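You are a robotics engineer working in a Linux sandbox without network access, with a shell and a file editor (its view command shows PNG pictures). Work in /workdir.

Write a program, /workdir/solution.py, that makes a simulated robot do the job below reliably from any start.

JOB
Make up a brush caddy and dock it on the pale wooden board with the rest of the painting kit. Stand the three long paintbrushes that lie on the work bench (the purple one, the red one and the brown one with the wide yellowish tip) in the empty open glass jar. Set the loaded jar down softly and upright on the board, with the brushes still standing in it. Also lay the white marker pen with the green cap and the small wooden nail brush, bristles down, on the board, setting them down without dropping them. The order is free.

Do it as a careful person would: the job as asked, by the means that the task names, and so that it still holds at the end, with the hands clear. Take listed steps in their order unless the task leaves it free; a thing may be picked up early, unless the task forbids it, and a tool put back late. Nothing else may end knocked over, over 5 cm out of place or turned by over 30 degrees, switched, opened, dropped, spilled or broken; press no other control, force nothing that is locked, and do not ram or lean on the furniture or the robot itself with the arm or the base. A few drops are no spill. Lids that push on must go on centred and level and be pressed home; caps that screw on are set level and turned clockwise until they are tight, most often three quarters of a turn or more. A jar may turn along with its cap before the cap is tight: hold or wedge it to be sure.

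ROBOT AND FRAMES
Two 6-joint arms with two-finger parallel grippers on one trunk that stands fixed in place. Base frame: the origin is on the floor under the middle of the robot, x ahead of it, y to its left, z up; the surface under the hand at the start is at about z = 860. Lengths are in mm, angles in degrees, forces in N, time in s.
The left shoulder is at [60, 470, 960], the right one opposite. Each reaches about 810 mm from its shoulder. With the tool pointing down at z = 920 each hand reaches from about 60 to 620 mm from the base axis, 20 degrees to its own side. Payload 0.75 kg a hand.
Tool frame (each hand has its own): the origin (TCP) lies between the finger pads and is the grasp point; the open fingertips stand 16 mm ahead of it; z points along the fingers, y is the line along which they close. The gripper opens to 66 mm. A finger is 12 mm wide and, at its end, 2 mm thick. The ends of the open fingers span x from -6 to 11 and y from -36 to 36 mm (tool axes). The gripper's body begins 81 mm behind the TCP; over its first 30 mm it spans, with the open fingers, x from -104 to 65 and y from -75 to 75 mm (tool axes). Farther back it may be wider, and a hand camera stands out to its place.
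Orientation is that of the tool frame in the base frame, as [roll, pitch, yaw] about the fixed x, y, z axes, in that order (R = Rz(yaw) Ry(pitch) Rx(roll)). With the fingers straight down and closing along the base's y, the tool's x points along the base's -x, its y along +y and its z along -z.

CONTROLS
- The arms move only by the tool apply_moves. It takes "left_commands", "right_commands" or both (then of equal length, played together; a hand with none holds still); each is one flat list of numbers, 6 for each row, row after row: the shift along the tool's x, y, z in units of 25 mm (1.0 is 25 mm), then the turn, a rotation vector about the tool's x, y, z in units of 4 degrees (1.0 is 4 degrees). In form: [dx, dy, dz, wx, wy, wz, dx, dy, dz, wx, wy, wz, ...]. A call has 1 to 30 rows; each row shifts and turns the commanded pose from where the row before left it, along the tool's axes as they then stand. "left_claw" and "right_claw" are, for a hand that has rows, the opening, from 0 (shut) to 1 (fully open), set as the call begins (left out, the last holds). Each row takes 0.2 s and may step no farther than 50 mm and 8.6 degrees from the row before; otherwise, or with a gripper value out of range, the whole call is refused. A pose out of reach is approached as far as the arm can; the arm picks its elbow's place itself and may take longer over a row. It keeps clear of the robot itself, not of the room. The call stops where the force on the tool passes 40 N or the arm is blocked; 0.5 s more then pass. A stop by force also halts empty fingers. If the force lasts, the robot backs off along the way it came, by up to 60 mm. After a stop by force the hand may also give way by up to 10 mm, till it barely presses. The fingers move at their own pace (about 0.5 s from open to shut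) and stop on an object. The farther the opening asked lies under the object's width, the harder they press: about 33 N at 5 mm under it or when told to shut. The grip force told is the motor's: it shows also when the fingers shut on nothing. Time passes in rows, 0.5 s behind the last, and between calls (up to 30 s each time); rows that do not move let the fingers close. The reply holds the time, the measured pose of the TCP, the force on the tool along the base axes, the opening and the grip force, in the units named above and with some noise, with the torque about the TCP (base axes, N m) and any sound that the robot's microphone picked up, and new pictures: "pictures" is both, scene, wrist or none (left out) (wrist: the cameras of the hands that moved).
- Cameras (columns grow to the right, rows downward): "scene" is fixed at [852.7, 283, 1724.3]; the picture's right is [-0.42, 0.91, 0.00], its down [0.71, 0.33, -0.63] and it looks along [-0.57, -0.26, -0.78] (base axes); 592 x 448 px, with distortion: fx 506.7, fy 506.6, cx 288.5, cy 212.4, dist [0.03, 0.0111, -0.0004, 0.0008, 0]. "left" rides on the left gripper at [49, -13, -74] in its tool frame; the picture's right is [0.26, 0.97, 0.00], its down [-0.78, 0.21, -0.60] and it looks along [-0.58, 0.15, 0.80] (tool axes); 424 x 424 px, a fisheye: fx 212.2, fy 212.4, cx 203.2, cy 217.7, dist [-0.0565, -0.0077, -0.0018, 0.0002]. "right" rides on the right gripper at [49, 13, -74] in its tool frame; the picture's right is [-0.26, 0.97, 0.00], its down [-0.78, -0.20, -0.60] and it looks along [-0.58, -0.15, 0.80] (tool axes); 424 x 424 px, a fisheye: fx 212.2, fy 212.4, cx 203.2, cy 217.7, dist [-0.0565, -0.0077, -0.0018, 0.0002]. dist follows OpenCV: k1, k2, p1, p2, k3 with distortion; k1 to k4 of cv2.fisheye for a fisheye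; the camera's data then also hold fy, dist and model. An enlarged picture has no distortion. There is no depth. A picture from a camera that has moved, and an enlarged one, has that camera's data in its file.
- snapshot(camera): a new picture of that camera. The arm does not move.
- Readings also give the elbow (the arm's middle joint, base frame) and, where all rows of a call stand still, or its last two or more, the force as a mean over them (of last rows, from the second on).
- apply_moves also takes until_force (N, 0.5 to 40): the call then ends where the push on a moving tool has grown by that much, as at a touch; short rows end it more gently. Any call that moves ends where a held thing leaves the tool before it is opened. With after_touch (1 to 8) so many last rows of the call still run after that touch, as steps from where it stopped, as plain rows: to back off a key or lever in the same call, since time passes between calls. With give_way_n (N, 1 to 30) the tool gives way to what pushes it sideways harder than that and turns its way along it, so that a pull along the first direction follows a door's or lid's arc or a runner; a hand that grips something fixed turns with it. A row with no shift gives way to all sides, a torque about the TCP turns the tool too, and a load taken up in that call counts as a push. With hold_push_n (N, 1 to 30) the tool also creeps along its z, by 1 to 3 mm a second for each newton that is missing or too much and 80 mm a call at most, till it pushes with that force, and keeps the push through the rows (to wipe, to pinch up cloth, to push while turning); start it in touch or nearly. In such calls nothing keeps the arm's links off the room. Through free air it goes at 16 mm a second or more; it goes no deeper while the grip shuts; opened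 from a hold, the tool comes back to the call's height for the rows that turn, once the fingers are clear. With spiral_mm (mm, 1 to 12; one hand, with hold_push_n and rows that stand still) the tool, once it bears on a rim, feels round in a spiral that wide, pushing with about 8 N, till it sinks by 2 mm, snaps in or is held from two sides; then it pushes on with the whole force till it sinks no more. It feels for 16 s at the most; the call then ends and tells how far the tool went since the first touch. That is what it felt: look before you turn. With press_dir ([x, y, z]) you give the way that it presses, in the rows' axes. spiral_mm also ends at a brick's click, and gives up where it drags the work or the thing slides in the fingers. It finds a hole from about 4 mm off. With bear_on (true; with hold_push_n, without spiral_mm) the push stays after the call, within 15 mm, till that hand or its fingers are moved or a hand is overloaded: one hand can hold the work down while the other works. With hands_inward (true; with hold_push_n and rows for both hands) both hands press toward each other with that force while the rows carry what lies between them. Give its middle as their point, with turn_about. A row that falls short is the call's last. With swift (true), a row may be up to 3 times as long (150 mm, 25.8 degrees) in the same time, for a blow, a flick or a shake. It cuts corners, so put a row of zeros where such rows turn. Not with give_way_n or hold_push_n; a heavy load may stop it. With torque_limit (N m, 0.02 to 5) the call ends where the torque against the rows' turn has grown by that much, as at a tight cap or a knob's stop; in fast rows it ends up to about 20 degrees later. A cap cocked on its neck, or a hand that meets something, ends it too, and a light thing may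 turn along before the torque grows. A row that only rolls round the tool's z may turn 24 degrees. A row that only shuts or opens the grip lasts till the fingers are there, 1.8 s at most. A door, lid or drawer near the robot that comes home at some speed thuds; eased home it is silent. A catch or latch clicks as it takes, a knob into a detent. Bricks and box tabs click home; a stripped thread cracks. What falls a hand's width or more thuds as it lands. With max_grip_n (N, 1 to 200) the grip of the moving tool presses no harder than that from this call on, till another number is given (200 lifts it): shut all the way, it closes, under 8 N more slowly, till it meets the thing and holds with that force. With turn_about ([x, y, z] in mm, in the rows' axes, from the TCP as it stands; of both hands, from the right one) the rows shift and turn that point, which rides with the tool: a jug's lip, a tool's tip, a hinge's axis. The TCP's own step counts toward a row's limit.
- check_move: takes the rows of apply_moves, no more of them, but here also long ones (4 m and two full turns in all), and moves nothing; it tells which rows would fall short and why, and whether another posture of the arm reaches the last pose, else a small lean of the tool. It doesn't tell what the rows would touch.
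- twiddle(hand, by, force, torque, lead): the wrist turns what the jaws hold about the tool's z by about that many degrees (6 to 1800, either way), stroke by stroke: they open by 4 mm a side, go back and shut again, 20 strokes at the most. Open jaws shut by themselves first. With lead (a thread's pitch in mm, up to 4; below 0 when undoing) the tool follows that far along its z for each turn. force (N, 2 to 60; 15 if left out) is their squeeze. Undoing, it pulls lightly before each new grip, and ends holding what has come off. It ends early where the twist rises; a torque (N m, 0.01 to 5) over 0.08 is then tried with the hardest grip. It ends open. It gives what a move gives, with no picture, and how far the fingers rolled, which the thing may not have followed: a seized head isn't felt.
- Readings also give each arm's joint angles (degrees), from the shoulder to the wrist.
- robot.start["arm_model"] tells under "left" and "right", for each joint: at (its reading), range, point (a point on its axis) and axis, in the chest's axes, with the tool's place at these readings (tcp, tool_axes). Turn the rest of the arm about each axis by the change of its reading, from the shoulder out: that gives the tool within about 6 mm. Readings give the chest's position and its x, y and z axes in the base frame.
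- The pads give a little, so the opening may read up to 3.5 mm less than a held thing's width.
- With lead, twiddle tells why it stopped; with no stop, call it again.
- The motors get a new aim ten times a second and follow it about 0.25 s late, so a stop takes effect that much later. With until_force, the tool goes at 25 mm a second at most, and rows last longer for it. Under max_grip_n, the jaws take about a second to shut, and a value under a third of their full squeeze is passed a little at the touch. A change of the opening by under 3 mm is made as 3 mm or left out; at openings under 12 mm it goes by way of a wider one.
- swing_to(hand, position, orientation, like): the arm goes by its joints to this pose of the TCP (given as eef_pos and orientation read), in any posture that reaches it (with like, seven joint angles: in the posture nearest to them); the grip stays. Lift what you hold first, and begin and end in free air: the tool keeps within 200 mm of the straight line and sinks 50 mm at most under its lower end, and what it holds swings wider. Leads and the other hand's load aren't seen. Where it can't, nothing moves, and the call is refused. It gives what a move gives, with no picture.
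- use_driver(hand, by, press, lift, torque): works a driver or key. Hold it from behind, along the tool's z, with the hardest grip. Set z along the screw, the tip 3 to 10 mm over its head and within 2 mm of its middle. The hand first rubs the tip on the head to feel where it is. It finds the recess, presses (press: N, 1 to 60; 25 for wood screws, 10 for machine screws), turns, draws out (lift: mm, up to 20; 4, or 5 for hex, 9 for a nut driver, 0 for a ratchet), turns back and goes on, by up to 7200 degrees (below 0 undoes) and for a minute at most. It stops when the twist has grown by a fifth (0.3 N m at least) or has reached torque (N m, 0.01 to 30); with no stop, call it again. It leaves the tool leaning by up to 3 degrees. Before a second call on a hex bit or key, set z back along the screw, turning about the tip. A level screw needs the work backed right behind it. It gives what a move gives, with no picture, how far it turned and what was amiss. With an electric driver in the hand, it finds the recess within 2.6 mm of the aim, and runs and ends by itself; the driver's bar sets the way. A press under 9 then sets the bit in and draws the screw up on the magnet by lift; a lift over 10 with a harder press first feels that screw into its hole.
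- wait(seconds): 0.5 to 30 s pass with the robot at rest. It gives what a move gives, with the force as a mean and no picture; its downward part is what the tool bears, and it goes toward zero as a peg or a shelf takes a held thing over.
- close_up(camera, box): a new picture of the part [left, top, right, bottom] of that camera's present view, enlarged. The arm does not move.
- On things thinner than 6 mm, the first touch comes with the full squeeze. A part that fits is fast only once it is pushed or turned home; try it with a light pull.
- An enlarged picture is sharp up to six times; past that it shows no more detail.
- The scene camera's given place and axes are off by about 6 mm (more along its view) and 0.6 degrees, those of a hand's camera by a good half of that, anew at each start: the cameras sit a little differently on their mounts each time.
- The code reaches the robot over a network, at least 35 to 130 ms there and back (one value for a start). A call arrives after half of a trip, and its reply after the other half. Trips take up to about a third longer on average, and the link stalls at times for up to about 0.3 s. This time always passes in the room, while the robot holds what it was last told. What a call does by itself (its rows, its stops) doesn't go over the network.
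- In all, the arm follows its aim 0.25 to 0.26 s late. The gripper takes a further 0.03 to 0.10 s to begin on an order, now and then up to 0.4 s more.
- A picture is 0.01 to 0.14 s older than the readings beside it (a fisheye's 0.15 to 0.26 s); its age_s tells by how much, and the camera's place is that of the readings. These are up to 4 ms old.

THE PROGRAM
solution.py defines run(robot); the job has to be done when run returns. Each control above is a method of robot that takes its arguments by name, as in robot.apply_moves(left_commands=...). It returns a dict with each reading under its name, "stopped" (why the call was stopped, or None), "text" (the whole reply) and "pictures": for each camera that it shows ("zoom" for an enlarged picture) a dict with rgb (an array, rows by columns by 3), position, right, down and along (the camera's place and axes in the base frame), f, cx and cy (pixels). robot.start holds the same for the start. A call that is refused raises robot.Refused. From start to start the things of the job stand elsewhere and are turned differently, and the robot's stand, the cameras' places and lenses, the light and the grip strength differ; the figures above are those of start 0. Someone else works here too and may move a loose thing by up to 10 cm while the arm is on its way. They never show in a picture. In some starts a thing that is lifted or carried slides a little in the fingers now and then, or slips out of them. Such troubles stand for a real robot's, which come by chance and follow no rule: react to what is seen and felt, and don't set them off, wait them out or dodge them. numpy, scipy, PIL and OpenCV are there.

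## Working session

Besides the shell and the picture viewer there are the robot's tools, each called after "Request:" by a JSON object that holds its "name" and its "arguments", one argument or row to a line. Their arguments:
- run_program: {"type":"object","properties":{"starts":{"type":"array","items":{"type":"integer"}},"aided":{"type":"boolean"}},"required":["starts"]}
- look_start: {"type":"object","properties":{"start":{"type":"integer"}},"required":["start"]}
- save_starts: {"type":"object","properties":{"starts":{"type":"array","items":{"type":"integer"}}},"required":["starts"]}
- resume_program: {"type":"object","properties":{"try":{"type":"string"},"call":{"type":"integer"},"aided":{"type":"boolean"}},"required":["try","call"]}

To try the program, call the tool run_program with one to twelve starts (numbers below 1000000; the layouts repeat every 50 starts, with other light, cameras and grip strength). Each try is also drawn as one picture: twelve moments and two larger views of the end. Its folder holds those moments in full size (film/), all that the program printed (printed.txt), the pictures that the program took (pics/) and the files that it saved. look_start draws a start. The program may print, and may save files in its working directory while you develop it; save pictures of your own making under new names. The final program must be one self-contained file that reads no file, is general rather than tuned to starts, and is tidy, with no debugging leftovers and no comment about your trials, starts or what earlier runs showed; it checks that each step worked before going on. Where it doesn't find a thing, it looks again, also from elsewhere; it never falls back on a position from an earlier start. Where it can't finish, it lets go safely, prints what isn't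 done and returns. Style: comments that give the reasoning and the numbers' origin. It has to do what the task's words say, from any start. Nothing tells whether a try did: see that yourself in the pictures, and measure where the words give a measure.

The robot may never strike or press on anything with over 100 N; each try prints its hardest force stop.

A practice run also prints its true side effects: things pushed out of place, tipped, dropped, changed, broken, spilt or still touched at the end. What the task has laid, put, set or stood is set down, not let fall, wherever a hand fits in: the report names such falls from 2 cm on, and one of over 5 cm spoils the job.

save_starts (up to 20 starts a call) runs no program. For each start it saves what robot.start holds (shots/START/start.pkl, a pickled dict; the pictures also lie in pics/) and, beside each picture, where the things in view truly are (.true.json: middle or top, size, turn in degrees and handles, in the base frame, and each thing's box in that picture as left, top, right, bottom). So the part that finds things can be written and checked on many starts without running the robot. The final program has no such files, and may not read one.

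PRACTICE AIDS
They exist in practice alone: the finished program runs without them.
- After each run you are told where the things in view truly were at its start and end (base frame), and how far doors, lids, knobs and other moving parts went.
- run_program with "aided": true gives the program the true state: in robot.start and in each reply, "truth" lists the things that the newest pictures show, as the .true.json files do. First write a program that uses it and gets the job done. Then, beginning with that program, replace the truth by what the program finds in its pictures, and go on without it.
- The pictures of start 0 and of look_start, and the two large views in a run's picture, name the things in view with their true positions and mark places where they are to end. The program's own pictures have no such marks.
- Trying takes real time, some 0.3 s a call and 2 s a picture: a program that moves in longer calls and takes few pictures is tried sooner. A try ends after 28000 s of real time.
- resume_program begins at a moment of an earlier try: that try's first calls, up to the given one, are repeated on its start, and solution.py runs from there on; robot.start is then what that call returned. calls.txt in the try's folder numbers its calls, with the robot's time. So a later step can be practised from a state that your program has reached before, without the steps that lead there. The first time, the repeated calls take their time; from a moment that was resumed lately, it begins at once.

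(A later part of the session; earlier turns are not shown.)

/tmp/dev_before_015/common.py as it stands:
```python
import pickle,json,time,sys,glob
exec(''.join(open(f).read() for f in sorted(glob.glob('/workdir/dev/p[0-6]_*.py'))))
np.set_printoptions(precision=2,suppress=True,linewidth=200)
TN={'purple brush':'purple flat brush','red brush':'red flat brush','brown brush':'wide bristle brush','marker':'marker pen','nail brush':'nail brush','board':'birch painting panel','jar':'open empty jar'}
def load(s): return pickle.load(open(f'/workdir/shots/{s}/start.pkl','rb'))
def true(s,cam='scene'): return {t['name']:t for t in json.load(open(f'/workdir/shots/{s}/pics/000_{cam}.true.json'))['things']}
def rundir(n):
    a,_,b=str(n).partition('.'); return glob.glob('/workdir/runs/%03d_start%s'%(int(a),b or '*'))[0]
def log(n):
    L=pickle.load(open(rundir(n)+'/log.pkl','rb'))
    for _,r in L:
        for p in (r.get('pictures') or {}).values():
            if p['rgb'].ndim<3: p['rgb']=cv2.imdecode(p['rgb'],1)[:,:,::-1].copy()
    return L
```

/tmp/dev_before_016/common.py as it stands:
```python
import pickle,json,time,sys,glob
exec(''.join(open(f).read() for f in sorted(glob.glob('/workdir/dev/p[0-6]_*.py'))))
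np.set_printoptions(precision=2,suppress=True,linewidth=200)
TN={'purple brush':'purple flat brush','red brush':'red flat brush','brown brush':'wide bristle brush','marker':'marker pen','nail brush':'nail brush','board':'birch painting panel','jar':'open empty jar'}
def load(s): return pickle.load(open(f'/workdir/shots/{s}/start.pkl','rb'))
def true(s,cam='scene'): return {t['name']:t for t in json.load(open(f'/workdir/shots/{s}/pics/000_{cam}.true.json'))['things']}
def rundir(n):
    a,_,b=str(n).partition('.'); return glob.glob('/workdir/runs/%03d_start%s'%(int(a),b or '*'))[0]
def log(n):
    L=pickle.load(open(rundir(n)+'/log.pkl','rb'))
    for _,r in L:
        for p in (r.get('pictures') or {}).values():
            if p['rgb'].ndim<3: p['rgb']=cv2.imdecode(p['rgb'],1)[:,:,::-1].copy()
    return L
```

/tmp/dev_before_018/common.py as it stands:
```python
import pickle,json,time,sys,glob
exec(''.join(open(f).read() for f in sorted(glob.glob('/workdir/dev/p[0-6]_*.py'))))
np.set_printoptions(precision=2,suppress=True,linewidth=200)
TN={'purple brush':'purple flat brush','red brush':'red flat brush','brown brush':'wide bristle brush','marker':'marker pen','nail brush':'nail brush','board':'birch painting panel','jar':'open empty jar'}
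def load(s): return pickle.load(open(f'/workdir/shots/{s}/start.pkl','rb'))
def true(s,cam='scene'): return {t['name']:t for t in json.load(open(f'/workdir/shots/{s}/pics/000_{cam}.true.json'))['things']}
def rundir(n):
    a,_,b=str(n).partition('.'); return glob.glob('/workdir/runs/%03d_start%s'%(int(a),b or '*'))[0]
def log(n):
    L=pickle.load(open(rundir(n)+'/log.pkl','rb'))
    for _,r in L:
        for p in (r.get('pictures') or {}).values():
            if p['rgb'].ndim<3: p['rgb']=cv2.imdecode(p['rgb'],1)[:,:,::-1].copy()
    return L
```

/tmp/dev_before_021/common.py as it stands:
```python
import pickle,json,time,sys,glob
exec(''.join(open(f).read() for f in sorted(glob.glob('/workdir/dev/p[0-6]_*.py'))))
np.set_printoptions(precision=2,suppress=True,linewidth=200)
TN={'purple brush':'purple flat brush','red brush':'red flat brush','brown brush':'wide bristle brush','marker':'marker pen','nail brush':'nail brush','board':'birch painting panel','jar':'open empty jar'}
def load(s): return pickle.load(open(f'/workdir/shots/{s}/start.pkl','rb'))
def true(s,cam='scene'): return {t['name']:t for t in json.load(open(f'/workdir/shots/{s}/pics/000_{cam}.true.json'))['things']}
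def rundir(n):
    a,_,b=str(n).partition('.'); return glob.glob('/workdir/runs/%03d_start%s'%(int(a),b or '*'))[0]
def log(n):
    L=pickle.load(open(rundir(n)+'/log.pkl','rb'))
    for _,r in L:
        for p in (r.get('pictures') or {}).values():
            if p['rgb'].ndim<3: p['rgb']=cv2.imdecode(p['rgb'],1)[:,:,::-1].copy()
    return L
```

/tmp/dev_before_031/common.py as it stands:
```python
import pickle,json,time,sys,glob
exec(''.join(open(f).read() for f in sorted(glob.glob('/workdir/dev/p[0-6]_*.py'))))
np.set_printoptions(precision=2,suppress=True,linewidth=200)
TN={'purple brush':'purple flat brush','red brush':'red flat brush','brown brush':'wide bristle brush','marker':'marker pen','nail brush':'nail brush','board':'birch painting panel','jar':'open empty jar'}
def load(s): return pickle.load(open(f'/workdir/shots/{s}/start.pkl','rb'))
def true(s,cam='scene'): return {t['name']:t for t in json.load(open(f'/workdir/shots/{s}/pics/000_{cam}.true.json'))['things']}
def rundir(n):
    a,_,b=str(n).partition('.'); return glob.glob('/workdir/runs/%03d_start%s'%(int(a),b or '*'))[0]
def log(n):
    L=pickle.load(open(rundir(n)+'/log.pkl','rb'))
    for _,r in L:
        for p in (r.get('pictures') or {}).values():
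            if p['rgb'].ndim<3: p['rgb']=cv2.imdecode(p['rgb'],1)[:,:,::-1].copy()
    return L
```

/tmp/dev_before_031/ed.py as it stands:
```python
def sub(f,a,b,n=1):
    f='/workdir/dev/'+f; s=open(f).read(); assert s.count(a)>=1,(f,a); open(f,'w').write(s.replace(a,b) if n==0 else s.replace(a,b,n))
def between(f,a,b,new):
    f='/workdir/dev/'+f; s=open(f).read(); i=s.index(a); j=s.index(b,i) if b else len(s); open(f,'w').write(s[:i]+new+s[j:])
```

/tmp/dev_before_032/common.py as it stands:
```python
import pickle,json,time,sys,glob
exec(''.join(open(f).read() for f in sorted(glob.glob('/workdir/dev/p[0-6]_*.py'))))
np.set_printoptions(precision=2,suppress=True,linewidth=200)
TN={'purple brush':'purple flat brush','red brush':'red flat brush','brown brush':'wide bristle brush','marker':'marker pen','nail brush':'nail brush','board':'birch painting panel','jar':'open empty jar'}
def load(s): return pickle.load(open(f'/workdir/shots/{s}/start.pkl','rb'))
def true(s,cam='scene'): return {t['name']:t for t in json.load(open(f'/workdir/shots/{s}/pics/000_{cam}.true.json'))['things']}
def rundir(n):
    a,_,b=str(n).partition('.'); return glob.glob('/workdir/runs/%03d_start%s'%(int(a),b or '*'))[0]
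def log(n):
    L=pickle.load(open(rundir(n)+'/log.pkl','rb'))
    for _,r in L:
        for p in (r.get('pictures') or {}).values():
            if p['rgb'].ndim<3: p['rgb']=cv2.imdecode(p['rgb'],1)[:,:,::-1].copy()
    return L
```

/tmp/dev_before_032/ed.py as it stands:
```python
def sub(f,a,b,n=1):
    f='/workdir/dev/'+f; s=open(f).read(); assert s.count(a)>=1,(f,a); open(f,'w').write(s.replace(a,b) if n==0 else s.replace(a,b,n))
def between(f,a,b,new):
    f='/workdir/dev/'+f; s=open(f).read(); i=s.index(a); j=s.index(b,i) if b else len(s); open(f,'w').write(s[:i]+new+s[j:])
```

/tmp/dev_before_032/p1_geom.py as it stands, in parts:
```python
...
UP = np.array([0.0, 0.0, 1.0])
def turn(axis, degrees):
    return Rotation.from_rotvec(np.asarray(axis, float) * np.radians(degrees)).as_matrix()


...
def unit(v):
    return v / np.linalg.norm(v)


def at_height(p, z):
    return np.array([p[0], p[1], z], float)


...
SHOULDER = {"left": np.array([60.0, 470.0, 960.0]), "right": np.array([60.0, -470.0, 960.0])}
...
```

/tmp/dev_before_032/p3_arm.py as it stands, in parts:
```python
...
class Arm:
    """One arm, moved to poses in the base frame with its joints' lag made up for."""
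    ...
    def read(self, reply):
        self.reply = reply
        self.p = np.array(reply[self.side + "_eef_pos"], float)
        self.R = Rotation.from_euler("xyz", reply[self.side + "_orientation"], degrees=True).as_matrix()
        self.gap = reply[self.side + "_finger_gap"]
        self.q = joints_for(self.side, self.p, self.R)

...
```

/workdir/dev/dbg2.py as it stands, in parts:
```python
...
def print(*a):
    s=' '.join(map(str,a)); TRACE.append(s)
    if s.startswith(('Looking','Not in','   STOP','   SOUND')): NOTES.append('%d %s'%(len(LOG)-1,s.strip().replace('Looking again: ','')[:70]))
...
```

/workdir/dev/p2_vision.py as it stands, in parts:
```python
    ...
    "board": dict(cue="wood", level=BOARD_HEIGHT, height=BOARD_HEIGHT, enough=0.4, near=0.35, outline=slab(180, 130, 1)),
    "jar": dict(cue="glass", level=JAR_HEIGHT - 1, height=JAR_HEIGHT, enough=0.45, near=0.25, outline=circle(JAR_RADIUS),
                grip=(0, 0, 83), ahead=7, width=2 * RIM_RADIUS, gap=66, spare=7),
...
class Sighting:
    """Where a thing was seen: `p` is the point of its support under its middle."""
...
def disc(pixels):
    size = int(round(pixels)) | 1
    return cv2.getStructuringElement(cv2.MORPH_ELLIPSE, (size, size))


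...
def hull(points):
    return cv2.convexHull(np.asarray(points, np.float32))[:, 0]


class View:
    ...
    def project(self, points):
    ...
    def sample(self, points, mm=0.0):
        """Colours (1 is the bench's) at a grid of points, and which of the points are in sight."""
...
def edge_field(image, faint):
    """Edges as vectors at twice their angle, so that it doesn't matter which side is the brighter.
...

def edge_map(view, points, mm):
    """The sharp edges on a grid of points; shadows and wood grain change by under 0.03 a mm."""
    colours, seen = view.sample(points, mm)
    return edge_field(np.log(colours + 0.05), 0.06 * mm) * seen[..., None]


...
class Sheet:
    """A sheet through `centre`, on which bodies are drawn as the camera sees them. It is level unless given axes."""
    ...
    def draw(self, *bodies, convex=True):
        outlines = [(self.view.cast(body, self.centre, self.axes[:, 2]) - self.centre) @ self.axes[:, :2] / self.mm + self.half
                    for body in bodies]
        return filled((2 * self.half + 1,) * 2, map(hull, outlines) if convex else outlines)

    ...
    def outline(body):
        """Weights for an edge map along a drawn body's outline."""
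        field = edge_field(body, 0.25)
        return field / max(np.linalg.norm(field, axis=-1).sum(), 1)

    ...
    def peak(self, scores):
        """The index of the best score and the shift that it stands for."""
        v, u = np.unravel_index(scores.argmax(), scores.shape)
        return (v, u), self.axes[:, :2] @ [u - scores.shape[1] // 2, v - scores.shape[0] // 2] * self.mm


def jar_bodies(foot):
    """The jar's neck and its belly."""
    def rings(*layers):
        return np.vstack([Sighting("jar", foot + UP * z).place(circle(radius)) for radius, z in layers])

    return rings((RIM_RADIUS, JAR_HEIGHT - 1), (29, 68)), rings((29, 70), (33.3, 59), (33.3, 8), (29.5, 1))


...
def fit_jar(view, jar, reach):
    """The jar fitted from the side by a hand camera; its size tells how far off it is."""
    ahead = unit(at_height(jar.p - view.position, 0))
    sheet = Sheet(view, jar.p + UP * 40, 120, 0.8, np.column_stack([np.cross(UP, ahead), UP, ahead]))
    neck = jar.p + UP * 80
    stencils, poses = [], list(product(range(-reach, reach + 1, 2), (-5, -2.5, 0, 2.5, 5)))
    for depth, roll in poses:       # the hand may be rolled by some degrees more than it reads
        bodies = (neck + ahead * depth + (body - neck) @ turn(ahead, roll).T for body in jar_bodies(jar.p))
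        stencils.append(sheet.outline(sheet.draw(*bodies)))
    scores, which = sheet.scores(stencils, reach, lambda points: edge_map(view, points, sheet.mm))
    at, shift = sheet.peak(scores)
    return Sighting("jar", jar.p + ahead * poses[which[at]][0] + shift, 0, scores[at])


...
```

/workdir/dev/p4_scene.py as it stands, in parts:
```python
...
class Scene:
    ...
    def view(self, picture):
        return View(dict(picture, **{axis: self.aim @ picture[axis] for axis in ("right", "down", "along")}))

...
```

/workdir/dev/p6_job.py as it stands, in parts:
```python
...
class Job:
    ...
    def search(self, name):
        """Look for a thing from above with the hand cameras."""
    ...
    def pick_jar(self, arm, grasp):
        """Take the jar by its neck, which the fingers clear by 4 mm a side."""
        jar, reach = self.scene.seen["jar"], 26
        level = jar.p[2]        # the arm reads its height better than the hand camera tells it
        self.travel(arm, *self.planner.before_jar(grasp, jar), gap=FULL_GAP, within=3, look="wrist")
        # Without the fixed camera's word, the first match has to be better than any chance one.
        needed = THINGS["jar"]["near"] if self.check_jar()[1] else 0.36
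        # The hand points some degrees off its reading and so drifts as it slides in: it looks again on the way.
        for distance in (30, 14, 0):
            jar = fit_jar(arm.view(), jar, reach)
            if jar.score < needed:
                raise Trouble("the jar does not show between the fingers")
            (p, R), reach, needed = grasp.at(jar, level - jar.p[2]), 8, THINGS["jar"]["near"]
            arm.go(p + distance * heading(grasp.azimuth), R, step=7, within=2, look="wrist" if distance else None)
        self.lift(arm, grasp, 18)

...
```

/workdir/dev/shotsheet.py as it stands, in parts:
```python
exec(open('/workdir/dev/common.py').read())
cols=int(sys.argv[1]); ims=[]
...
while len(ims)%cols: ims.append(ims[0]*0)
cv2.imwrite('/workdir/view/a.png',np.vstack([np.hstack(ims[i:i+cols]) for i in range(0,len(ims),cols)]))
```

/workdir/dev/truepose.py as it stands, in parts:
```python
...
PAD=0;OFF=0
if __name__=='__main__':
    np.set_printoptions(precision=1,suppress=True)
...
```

```bash
cd /workdir; cat > /tmp/j1.py <<'E'
exec(open('/workdir/dev/common.py').read())
import re
from multiprocessing import Pool
def one(d):
    cv2.setNumThreads(1)
    n=d.split('/')[-1]; key='%d.%s'%(int(n[:3]),n.split('start')[1])
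    try: T=open(d+'/trace.txt').read().split('\n'); L=log(key)
    except Exception: return []
    class R: start=L[0][1]
    arms={s:Arm(R,s) for s in SHOULDER}
    tj=[]; cur={}
    for t,r in L:
        cur={**cur,**{x['name']:x for x in r.get('truth') or []}}; tj.append(cur)
    J=lambda i:np.array(tj[i][TN['jar']]['centre'])-UP*43
    out=[]
    for k,l in enumerate(T):
        if ' pick_jar ' not in l: continue
        side=l.split('<')[1].split()[0]; idx=[]; ok=False; g=None; fits=[]
        for m in T[k+1:]:
            if 'fit_jar' in m:
                i=int(m.split()[0])
                while side not in (L[i][1].get('pictures') or {}): i-=1
                idx.append(i); fits.append(np.array(re.search(r'jar \[(.*?)\]',m)[1].split(),float))
            if 'grip ->' in m: g=int(m.split()[0])
            if 'lift ->' in m: ok=True; break
            if 'Looking' in m: break
        for stage,i in enumerate(idx):
            arm=arms[side]; tr=None
            if ok:
                arm.read(L[g][1]); tr=at_height(arm.p+arm.R[:,2]*7,0)+at_height(J(i)-J(g),J(i)[2])
            arm.read(L[i][1])
            out.append(dict(key=key,i=i,stage=stage,side=side,r={k:v for k,v in L[i][1].items() if k not in('truth','text')},mount=arm.mount,truth=tr,jar=J(i),things=tj[i],fit=fits[stage]))
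    return out
with Pool(2) as p: D=sum(p.map(one,sorted(glob.glob('/workdir/runs/02[2-9]_start*')+glob.glob('/workdir/runs/03*_start*'))),[])
pickle.dump(D,open('/tmp/J.pkl','wb')); print(len(D))
E
python3 /tmp/j1.py; cat > /tmp/j2.py <<'E'
exec(open('/workdir/dev/common.py').read())
from multiprocessing import Pool
D=pickle.load(open('/tmp/J.pkl','rb'))
def viewof(d):
    arm=Arm.__new__(Arm); arm.side=d['side']; arm.mount=d['mount']; arm.read(d['r']); return arm,arm.view()
if __name__=='__main__':
    bad=[]
    for d in D:
        arm,v=viewof(d); a=unit(at_height(arm.R[:,2],0)); l=np.cross(UP,a)
        if d['truth'] is None: bad.append(d); continue
        e=d['fit']-d['truth']; d['e']=(e@a,e@l,e[2]); d['o']=((d['truth']-d['jar'])@a,(d['truth']-d['jar'])@l)
        if abs(e@l)>7 or abs(e@a)>14: bad.append(d); print(d['key'],d['i'],d['stage'],np.round(d['e']),np.round(d['o']))
    for s in range(3):
        E=np.array([d['e'] for d in D if 'e' in d and d['stage']==s]); print(s,len(E),E.mean(0),E.std(0))
    O=np.array([d['o'] for d in D if 'o' in d and d['stage']==0]); print('arm offset',O.mean(0),O.std(0),np.abs(O).max(0))
    ims=[]
    for d in bad[:15]:
        arm,v=viewof(d); im=np.ascontiguousarray(v.rgb[:,:,::-1].astype(np.uint8))
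        for b in jar_bodies(d['fit']): cv2.polylines(im,[hull(v.project(b)).astype(np.int32)],True,(0,0,255),1)
        cv2.putText(im,'%s %d s%d'%(d['key'],d['i'],d['stage']),(3,75),0,.5,(0,255,255)); ims.append(im[60:300,80:350])
    while len(ims)%5: ims.append(ims[0]*0)
    cv2.imwrite('view/a.png',cv2.resize(np.vstack([np.hstack(ims[i:i+5]) for i in range(0,len(ims),5)]),None,fx=1.25,fy=1.25))
E
python3 /tmp/j2.py
```

```text
221
31.63 194 0 [1. 9. 6.] [14.  6.]
31.86 195 0 [  4. -15.  -9.] [10.  5.]
32.107 159 0 [ 14.  13. -26.] [17.  4.]
32.107 164 2 [  4.  13. -28.] [17.  4.]
33.377 145 0 [ 3. -8. -2.] [ -2. -13.]
0 72 [-0.86  0.06 -5.72] [4.33 3.59 7.28]
1 72 [-1.39  0.24 -5.56] [2.95 1.63 6.66]
2 72 [-0.25  0.03 -8.14] [1.34 2.34 7.04]
arm offset [ 2.06 -0.53] [6.58 5.84] [16.61 14.66]
```

View /workdir/view/a.png

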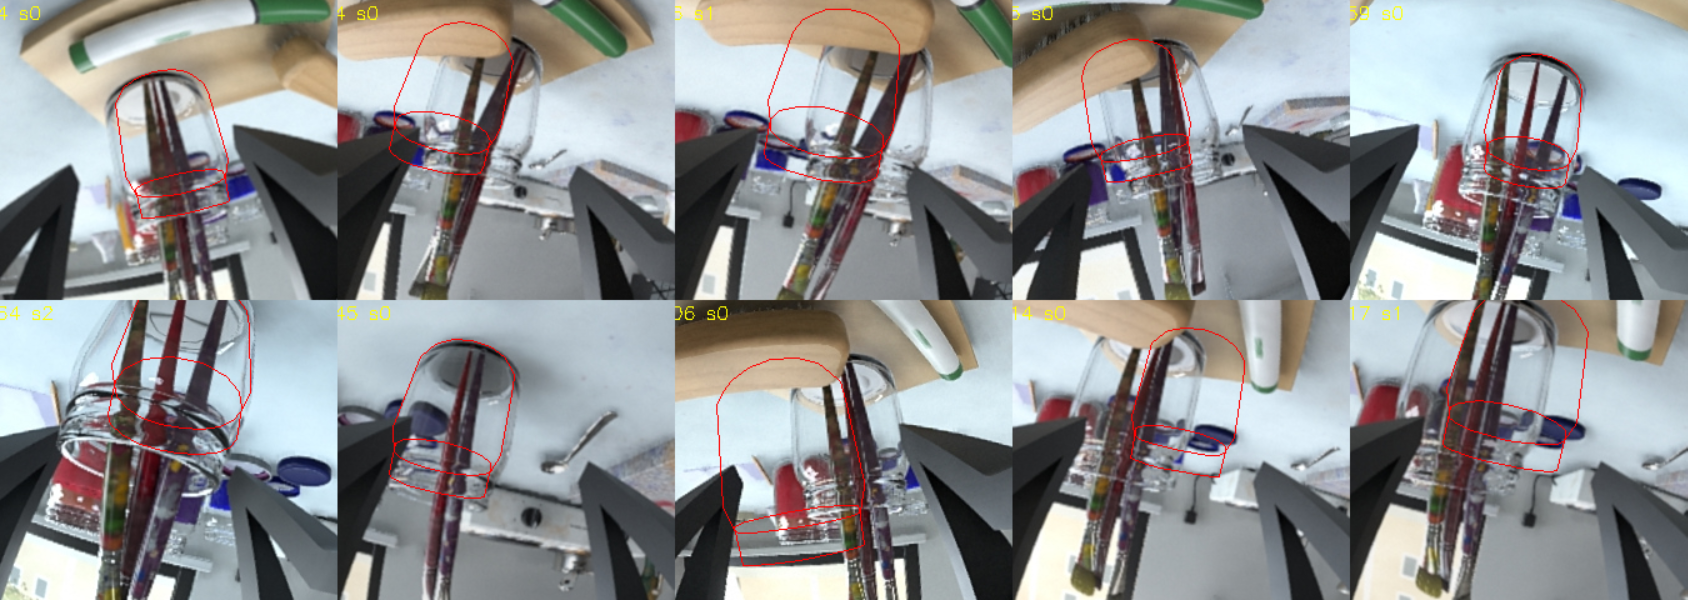

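```bash
cd /workdir; cat > /tmp/j3.py <<'E'
__name__='x'
exec(open('/tmp/j2.py').read())
def glass_edges(view,points,mm,var):
    e=edge_map(view,points,mm)
    if var.get('faint'):
        colours, seen = view.sample(points, mm); e=edge_field(np.log(colours + 0.05), var['faint'] * mm) * seen[..., None]
    if var.get('dark'):
        c=view.sample(points,mm)[0]
        dark=cv2.morphologyEx((c[...,1]<var['dark']).astype(np.uint8),cv2.MORPH_OPEN,disc(var.get('open',3.5)/mm))
        e=e*(1-cv2.dilate(dark,disc(var.get('grow',7)/mm)))[...,None]
    return e
def fitj(view, jar, reach, var):
    ahead = unit(at_height(jar.p - view.position, 0))
    sheet = Sheet(view, jar.p + UP * 40, 120, 0.8, np.column_stack([np.cross(UP, ahead), UP, ahead]))
    neck = jar.p + UP * 80
    stencils, poses = [], list(product(range(-reach, reach + 1, 2), (-5, -2.5, 0, 2.5, 5)))
    for depth, roll in poses:
        bodies = (neck + ahead * depth + (body - neck) @ turn(ahead, roll).T for body in jar_bodies(jar.p))
        stencils.append(sheet.outline(sheet.draw(*bodies)))
    out=[]
    for v in var:
        scores, which = sheet.scores(stencils, reach, lambda points: glass_edges(view, points, sheet.mm,v))
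        at, shift = sheet.peak(scores)
        far=scores.copy(); far[:,max(at[1]-12,0):at[1]+13]=-1
        out.append((jar.p + ahead * poses[which[at]][0] + shift, scores[at],far.max()))
    return out
VAR=eval(sys.argv[1])
def one(k):
    cv2.setNumThreads(1)
    d=D[k]; arm,v=viewof(d); rng=np.random.default_rng(k)
    return fitj(v,Sighting('jar',d['jar']+at_height(rng.normal(0,5,3),0)),26,VAR)
K=[k for k,d in enumerate(D) if d['stage']==0 or d['truth'] is None or d['key'] in('32.107','31.86')]
import multiprocessing as mp
import __main__; __main__.one=one; one.__module__='__main__'
with Pool(2) as p: res=p.map(one,K)
for j,var in enumerate(VAR):
    E=[];S=[];X=[]
    for k,r in zip(K,res):
        d=D[k]; arm,v=viewof(d); a=unit(at_height(arm.R[:,2],0)); l=np.cross(UP,a)
        if d['truth'] is None: X.append((d['key'],d['i'],*np.round([(r[j][0]-d['jar'])@a,(r[j][0]-d['jar'])@l]).tolist(),round(float(r[j][1]),2))); continue
        e=r[j][0]-d['truth']; E.append((e@a,e@l)); S.append(r[j][1:])
    E=np.array(E);S=np.array(S); print(var,'std',E.std(0),'worst a',np.sort(abs(E[:,0]))[-4:].round(),'l',np.sort(abs(E[:,1]))[-5:].round(),'score',np.percentile(S[:,0],[0,5,50]),'far',np.percentile(S[:,1],[50,95,100]),'margin',np.percentile(S[:,0]-S[:,1],[0,5,20,50])); print('     ',X)
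E
time python3 /tmp/j3.py "[{},dict(dark=.3),dict(dark=.4),dict(dark=.5),dict(dark=.4,open=2.5),dict(dark=.4,faint=.04),dict(dark=.4,faint=.025),dict(faint=.03)]"
```

```text
{} std [6.8  3.94] worst a [10. 19. 31. 34.] l [ 7.  8.  9. 12. 21.] score [0.28 0.37 0.46] far [0.33 0.39 0.44] margin [0.01 0.02 0.08 0.13]
      [('31.86', 184, -31.0, -21.0, 0.29), ('31.86', 186, 24.0, -7.0, 0.31), ('33.377', 206, -3.0, -24.0, 0.32), ('33.377', 214, 13.0, 12.0, 0.36), ('33.377', 217, -10.0, -20.0, 0.46)]
{'dark': 0.3} std [7.55 2.64] worst a [17. 19. 27. 29.] l [5. 5. 5. 7. 9.] score [0.21 0.26 0.33] far [0.21 0.28 0.31] margin [0.03 0.06 0.09 0.11]
      [('31.86', 184, 15.0, 8.0, 0.19), ('31.86', 186, -13.0, 1.0, 0.25), ('33.377', 206, 9.0, 12.0, 0.24), ('33.377', 214, 4.0, -20.0, 0.24), ('33.377', 217, 4.0, -16.0, 0.33)]
{'dark': 0.4} std [6.96 2.66] worst a [14. 17. 19. 20.] l [5. 6. 7. 7. 8.] score [0.18 0.22 0.29] far [0.18 0.24 0.28] margin [0.02 0.05 0.07 0.11]
      [('31.86', 184, -11.0, 2.0, 0.19), ('31.86', 186, -13.0, 1.0, 0.23), ('33.377', 206, 9.0, 12.0, 0.23), ('33.377', 214, 4.0, -20.0, 0.22), ('33.377', 217, 4.0, -16.0, 0.27)]
{'dark': 0.5} std [5.51 3.05] worst a [12. 12. 13. 14.] l [7. 7. 8. 8. 8.] score [0.16 0.18 0.24] far [0.15 0.2  0.22] margin [0.03 0.04 0.06 0.09]
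      [('31.86', 184, 15.0, 8.0, 0.19), ('31.86', 186, -13.0, 1.0, 0.22), ('33.377', 206, 9.0, 12.0, 0.19), ('33.377', 214, -9.0, -26.0, 0.14), ('33.377', 217, -2.0, -17.0, 0.21)]
{'dark': 0.4, 'open': 2.5} std [7.41 2.88] worst a [15. 19. 21. 23.] l [6. 8. 8. 8. 9.] score [0.17 0.2  0.25] far [0.16 0.22 0.31] margin [0.   0.04 0.06 0.09]
      [('31.86', 184, -11.0, 2.0, 0.17), ('31.86', 186, -13.0, 1.0, 0.22), ('33.377', 206, 9.0, 12.0, 0.2), ('33.377', 214, 4.0, -21.0, 0.17), ('33.377', 217, -4.0, -17.0, 0.21)]
{'dark': 0.4, 'faint': 0.04} std [4.94 2.55] worst a [10. 10. 12. 17.] l [5. 7. 7. 8. 8.] score [0.22 0.28 0.34] far [0.21 0.29 0.31] margin [0.03 0.06 0.09 0.13]
      [('31.86', 184, -11.0, 2.0, 0.23), ('31.86', 186, -13.0, 1.0, 0.27), ('33.377', 206, 7.0, 12.0, 0.26), ('33.377', 214, 4.0, -20.0, 0.26), ('33.377', 217, 4.0, -16.0, 0.31)]
{'dark': 0.4, 'faint': 0.025} std [4.66 2.6 ] worst a [10. 12. 12. 12.] l [5. 7. 7. 8. 8.] score [0.24 0.33 0.4 ] far [0.25 0.34 0.36] margin [0.05 0.07 0.11 0.14]
      [('31.86', 184, -11.0, 2.0, 0.27), ('31.86', 186, -13.0, 1.0, 0.31), ('33.377', 206, 7.0, 12.0, 0.29), ('33.377', 214, 4.0, -20.0, 0.29), ('33.377', 217, 4.0, -16.0, 0.34)]
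{'faint': 0.03} std [5.58 3.74] worst a [10. 11. 19. 30.] l [ 7.  7.  8.  8. 21.] score [0.35 0.43 0.53] far [0.36 0.44 0.48] margin [0.01 0.05 0.1  0.17]
      [('31.86', 184, -31.0, -22.0, 0.34), ('31.86', 186, 23.0, 4.0, 0.37), ('33.377', 206, 6.0, 6.0, 0.36), ('33.377', 214, 11.0, 11.0, 0.39), ('33.377', 217, -10.0, -20.0, 0.52)]
real	4m27.354s
user	8m3.624s
sys	0m3.675s
```

```bash
cd /workdir; sed -e 's/^    return fitj(v,Sighting.*/    a=unit(at_height(arm.R[:,2],0)); return fitj(v,Sighting("jar",d["jar"]+np.cross(UP,a)*rng.choice([-1,1])*rng.uniform(50,90)+a*rng.uniform(-10,10)),26,VAR)/' -e 's/np.percentile(S\[:,0\],\[0,5,50\])/np.percentile(S[:,0],[50,90,100])/' -e 's/\[0,5,20,50\]/[50,80,95,100]/' -e "s/^K=.*/K=[k for k,d in enumerate(D) if d['stage']==0 and d['truth'] is not None][::2]/" /tmp/j3.py > /tmp/j4.py; python3 /tmp/j4.py "[{},dict(dark=.4,faint=.025)]" | grep -v "^  "; python3 /tmp/j3.py "[dict(dark=.4,faint=.018),dict(dark=.33,faint=.025),dict(dark=.33,faint=.018),dict(dark=.4,faint=.025,grow=5),dict(dark=.4,faint=.025,open=4.5)]"
```

```text
{} std [16.04 59.83] worst a [30. 31. 32. 37.] l [ 78.  78.  99. 117. 119.] score [0.2  0.28 0.33] far [0.16 0.25 0.26] margin [0.04 0.06 0.08 0.09]
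{'dark': 0.4, 'faint': 0.025} std [19.51 67.31] worst a [32. 33. 34. 36.] l [ 75.  77.  79.  88. 100.] score [0.17 0.25 0.31] far [0.15 0.21 0.25] margin [0.03 0.05 0.08 0.11]
{'dark': 0.4, 'faint': 0.018} std [4.59 2.63] worst a [11. 11. 12. 12.] l [5. 7. 7. 8. 8.] score [0.26 0.36 0.43] far [0.27 0.36 0.39] margin [0.06 0.07 0.11 0.15]
      [('31.86', 184, -11.0, 2.0, 0.29), ('31.86', 186, -13.0, 1.0, 0.33), ('33.377', 206, 7.0, 12.0, 0.31), ('33.377', 214, 4.0, -20.0, 0.31), ('33.377', 217, 4.0, -16.0, 0.36)]
{'dark': 0.33, 'faint': 0.025} std [5.53 2.62] worst a [12. 14. 14. 18.] l [5. 6. 7. 7. 8.] score [0.27 0.35 0.42] far [0.27 0.36 0.41] margin [0.04 0.08 0.11 0.15]
      [('31.86', 184, -11.0, 2.0, 0.27), ('31.86', 186, -13.0, 1.0, 0.33), ('33.377', 206, 7.0, 12.0, 0.3), ('33.377', 214, 4.0, -20.0, 0.31), ('33.377', 217, 4.0, -16.0, 0.4)]
{'dark': 0.33, 'faint': 0.018} std [6.13 2.71] worst a [14. 15. 18. 19.] l [5. 6. 7. 7. 8.] score [0.29 0.38 0.45] far [0.29 0.38 0.44] margin [0.03 0.08 0.11 0.16]
      [('31.86', 184, -11.0, 2.0, 0.29), ('31.86', 186, -13.0, 1.0, 0.35), ('33.377', 206, 7.0, 12.0, 0.31), ('33.377', 214, 4.0, -20.0, 0.32), ('33.377', 217, 4.0, -16.0, 0.42)]
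{'dark': 0.4, 'faint': 0.025, 'grow': 5} std [5.04 2.55] worst a [11. 11. 12. 17.] l [5. 6. 7. 7. 8.] score [0.25 0.35 0.42] far [0.27 0.35 0.42] margin [0.06 0.08 0.11 0.15]
      [('31.86', 184, -11.0, 2.0, 0.26), ('31.86', 186, -13.0, 1.0, 0.33), ('33.377', 206, 9.0, 12.0, 0.29), ('33.377', 214, 4.0, -20.0, 0.31), ('33.377', 217, 4.0, -16.0, 0.37)]
{'dark': 0.4, 'faint': 0.025, 'open': 4.5} std [4.9  2.63] worst a [12. 12. 14. 18.] l [6. 6. 7. 7. 8.] score [0.25 0.34 0.41] far [0.25 0.35 0.37] margin [0.04 0.07 0.11 0.15]
      [('31.86', 184, -11.0, 2.0, 0.28), ('31.86', 186, -9.0, 2.0, 0.33), ('33.377', 206, 7.0, 12.0, 0.29), ('33.377', 214, 4.0, -20.0, 0.3), ('33.377', 217, 4.0, -16.0, 0.37)]
```

```bash
cd /workdir; cat > /tmp/e4.py <<'E'
exec(open('/workdir/dev/ed.py').read())
f='p2_vision.py'
sub(f,'''def edge_map(view, points, mm):
    """The sharp edges on a grid of points; shadows and wood grain change by under 0.03 a mm."""
    colours, seen = view.sample(points, mm)
    return edge_field(np.log(colours + 0.05), 0.06 * mm) * seen[..., None]
''','''def edge_map(view, points, mm, faint=0.06):
    """The sharp edges on a grid of points; shadows and wood grain change by under 0.03 a mm."""
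    colours, seen = view.sample(points, mm)
    return edge_field(np.log(colours + 0.05), faint * mm) * seen[..., None]


def glass_edges(view, points, mm):
    """Edges as faint as those of glass, less those of the dark brushes, which would pass for a side of the jar."""
    dark = (view.sample(points, mm)[0][..., 1] < 0.4).astype(np.uint8)
    broad = cv2.dilate(cv2.morphologyEx(dark, cv2.MORPH_OPEN, disc(3.5 / mm)), disc(7 / mm))
    return edge_map(view, points, mm, 0.02) * (1 - broad)[..., None]
''')
sub(f,'sheet.scores(stencils, reach, lambda points: edge_map(view, points, sheet.mm))\n    at, shift = sheet.peak(scores)\n    return Sighting("jar"','sheet.scores(stencils, reach, lambda points: glass_edges(view, points, sheet.mm))\n    at, shift = sheet.peak(scores)\n    return Sighting("jar"')
sub(f,'enough=0.45, near=0.25','enough=0.45, near=0.22')
sub('p6_job.py','else 0.36','else 0.3')
E
python3 /tmp/e4.py;  grep -v "^   ~.*brush by\|fit_tip\|gaug\|standing\|in_the_way\|has_fallen -> False" runs/033_start355/trace.txt | cut -c1-150 | grep -A16 "pick .*marker" | tail -24; for s in 301 323 388 377; do grep -A9 "set_down .*nail" runs/033_start$s/trace.txt | cut -c1-130 | grep -v "survey\|in_the"; done; grep -h "lead" runs/033_start*/trace.txt | awk '{print $2, $NF}' | sed 's/>//' | sort -k1,1 -k2,2n | awk '{a[$1]=a[$1]" "$2} END{for(k in a) print k, substr(a[k],1,200)}'
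```

```text
31 bring_to_board   <right nail brush az180 t0 r0> 
  30 roomiest -> 13.04 <nail brush [321.4 -36.6 878. ] y253 s0.00 err [ 34.4 267.4] 22> 
  34 board_moved -> False 
35 set_down   <nail brush [321.4 -36.6 878. ] y433 s0.00 err [ 2.4 -6.6] 0> [321.4 -36.6 908.8] 
  35 scan -> <nail brush [321.4 -26.6 902.9] y436 s0.55 err [2.4 3.4] 3> 
  35 load_error -> [ 0. 10.  0.] 
--
130 pick   <left marker az180 t20 r0>
  130 home_in -> <marker [311.7 108.9 860. ] y78 s0.78 err [ -3.3 -10.1] 1> 
  131 home_in -> <marker [314.2 115.5 860. ] y78 s0.78 err [-0.8 -3.5] 1> 
  134 touch_down -> True z 880.7 gap 42.2 F [3.7, -3.2, 9.9]
  135 grip -> 15.6 z 880.2
  137 lift -> None gap 15.6
138 bring_to_board   <left marker az180 t20 r0> 
  137 roomiest -> 15.56 <marker [280.  -93.7 878. ] y113 s0.00 err [ -33.  -214.7] 38> 
  142 board_moved -> False 
143 set_down   <marker [280.  -93.7 878. ] y113 s0.00 err [1.  1.3] 3> [275.3 -90.9 897.3] 
  143 scan -> <marker [ 272.  -100.7  902.5] y110 s0.69 err [-7.  -5.7] 0> 
  143 load_error -> [-8. -7.  0.] 
  149 touch_down -> True z 887.8 gap 15.6 F [0.9, -6.0, 6.7] ([283.0, -92.0, 892.0], 109.0, 74, [875.0, 909.0])
  150 scan -> <marker [283.  -91.7 878. ] y110 s0.70 err [-0.   1.3] 1> 
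  150 load_error -> [3. 2. 0.] 
156 survey 
  157 inspect -> <marker [295.  -85.7 878. ] y111 s0.66 err [1.  2.3] 0> 
55 set_down   <nail brush [337.5   6.  878. ] y40 s0.00 err [-3.5  0. ] 2> [336.6   5.2 908.6] 
  55 scan -> <nail brush [346.5   6.  902.8] y37 s0.47 err [5.5 0. ] -1> 
  55 load_error -> [9. 0. 0.] 
  61 touch_down -> True z 909.4 gap 35.0 F [-0.3, -1.7, 5.5] ([336.0, 7.0, 895.0], -142.0, 0, [878.0, 912.0])
  62 scan -> <nail brush [345.5   9.  878. ] y37 s0.46 err [9.5 2. ] -1> 
  62 load_error -> [8. 3. 0.] 
  68 touch_down -> True z 909.2 gap 35.0 F [0.2, 1.8, 8.2] ([329.0, 5.0, 895.0], -142.0, 0, [878.0, 912.0])
  73 inspect -> <nail brush [333.5   7.  878. ] y38 s0.81 err [4.5 2. ] 0> 
53 set_down   <nail brush [260.9  36.4 878. ] y433 s0.00 err [-1.1  1.4] 0> [260.6  35.2 908.5] 
  53 scan -> <nail brush [270.9  30.4 902.1] y430 s0.40 err [ 8.9 -4.6] -3> 
  53 load_error -> [10. -6.  0.] 
  60 touch_down -> True z 908.4 gap 35.1 F [0.2, 1.7, 8.3] ([255.0, 42.0, 895.0], -109.0, 2, [878.0, 913.0])
  61 scan -> <nail brush [262.9  36.4 878. ] y430 s0.41 err [ 7.9 -5.6] -1> 
  61 load_error -> [2. 0. 0.] 
  66 inspect -> <nail brush [253.9  42.4 878. ] y430 s0.76 err [-1.1 -0.6] -1> 
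67 stand_in_jar   <right brown brush az180 t15 r0>
56 set_down   <nail brush [ 354.  -104.9  878. ] y497 s0.00 err [ 2.  -6.9] 1> [ 354.  -104.9  909.2] 
  56 scan -> <nail brush [350.  -95.9 902.5] y494 s0.35 err [-2.   2.1] -2> 
  56 load_error -> [-4.  9.  0.] 
  62 touch_down -> True z 908.5 gap 35.3 F [-1.6, -1.0, 6.9] ([354.0, -105.0, 895.0], 136.0, 1, [878.0, 912.0])
  63 scan -> <nail brush [ 354.  -107.9  878. ] y494 s0.39 err [-0.  -2.9] -2> 
  63 load_error -> [ 0. -3.  0.] 
  68 inspect -> <nail brush [ 361.  -110.9  878. ] y494 s0.63 err [ 7.  -5.9] -2> 
69 stand_in_jar   <right brown brush az180 t15 r0>
63 set_down   <nail brush [327. -77. 878.] y-121 s0.00 err [-3.  8.] -4> [327.  -77.  910.5] 
  63 scan -> <nail brush [320.  -82.  903.2] y-121 s0.58 err [-10.   3.] -4> 
  63 load_error -> [-7. -5.  0.] 
  67 touch_down -> True z 912.7 gap 35.2 F [4.1, 5.6, 9.3] ([335.0, -79.0, 897.0], 62.0, 3, [877.0, 917.0])
  68 scan -> <nail brush [321. -75. 878.] y-121 s0.57 err [-14.   4.] -3> 
  68 load_error -> [-6.  2.  0.] 
  74 touch_down -> True z 910.4 gap 35.2 F [2.5, 4.6, 10.2] ([344.0, -81.0, 895.0], 62.0, 1, [878.0, 912.0])
  79 inspect -> <nail brush [332. -77. 878.] y-116 s0.57 err [-12.   4.] 2> 
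inspect  0.08 0.09 0.29 0.32 0.33 0.33 0.33 0.34 0.34 0.35 0.37 0.37 0.38 0.38 0.38 0.38 0.39 0.40 0.41 0.41 0.41 0.42 0.42 0.42 0.43 0.47 0.47 0.47 0.48 0.50 0.50 0.50 0.51 0.53 0.53 0.54 0.55 0.55 0.56 0.56
refine  0.12 0.17 0.17 0.21 0.22 0.25 0.25 0.26 0.28 0.30 0.31 0.35 0.38 0.40 0.41 0.42 0.44 0.45 0.46 0.47 0.47 0.49 0.62 0.63 0.64 0.67 0.68 0.70 0.72 0.74 0.76 0.81
has_fallen  0.00 0.00 0.00 0.00 0.00 0.00 0.00 0.00 0.01 0.01 0.01 0.01 0.01 0.01 0.01 0.01 0.01 0.02 0.02 0.02 0.02 0.02 0.02 0.02 0.02 0.03 0.03 0.03 0.03 0.03 0.03 0.03 0.03 0.03 0.04 0.04 0.04 0.04 0.04 0.04
```

```bash
cd /workdir && sh dev/build.sh dev && wc -l solution.py dev/p*.py && cat dev/build.sh
```

```text
  1722 solution.py
     9 dev/p0_head.py
   106 dev/p1_geom.py
   512 dev/p2_vision.py
   151 dev/p3_arm.py
   170 dev/p4_scene.py
   264 dev/p5_plan.py
   398 dev/p6_job.py
    34 dev/probe_arm.py
    24 dev/probe_head.py
    72 dev/probe_phys.py
    33 dev/probe_push.py
  3495 total
cd /workdir
cat dev/p[0-6]_*.py > solution.py
[ "$1" = dev ] && cat dev/dbg2.py >> solution.py
python3 -c "import solution"
```

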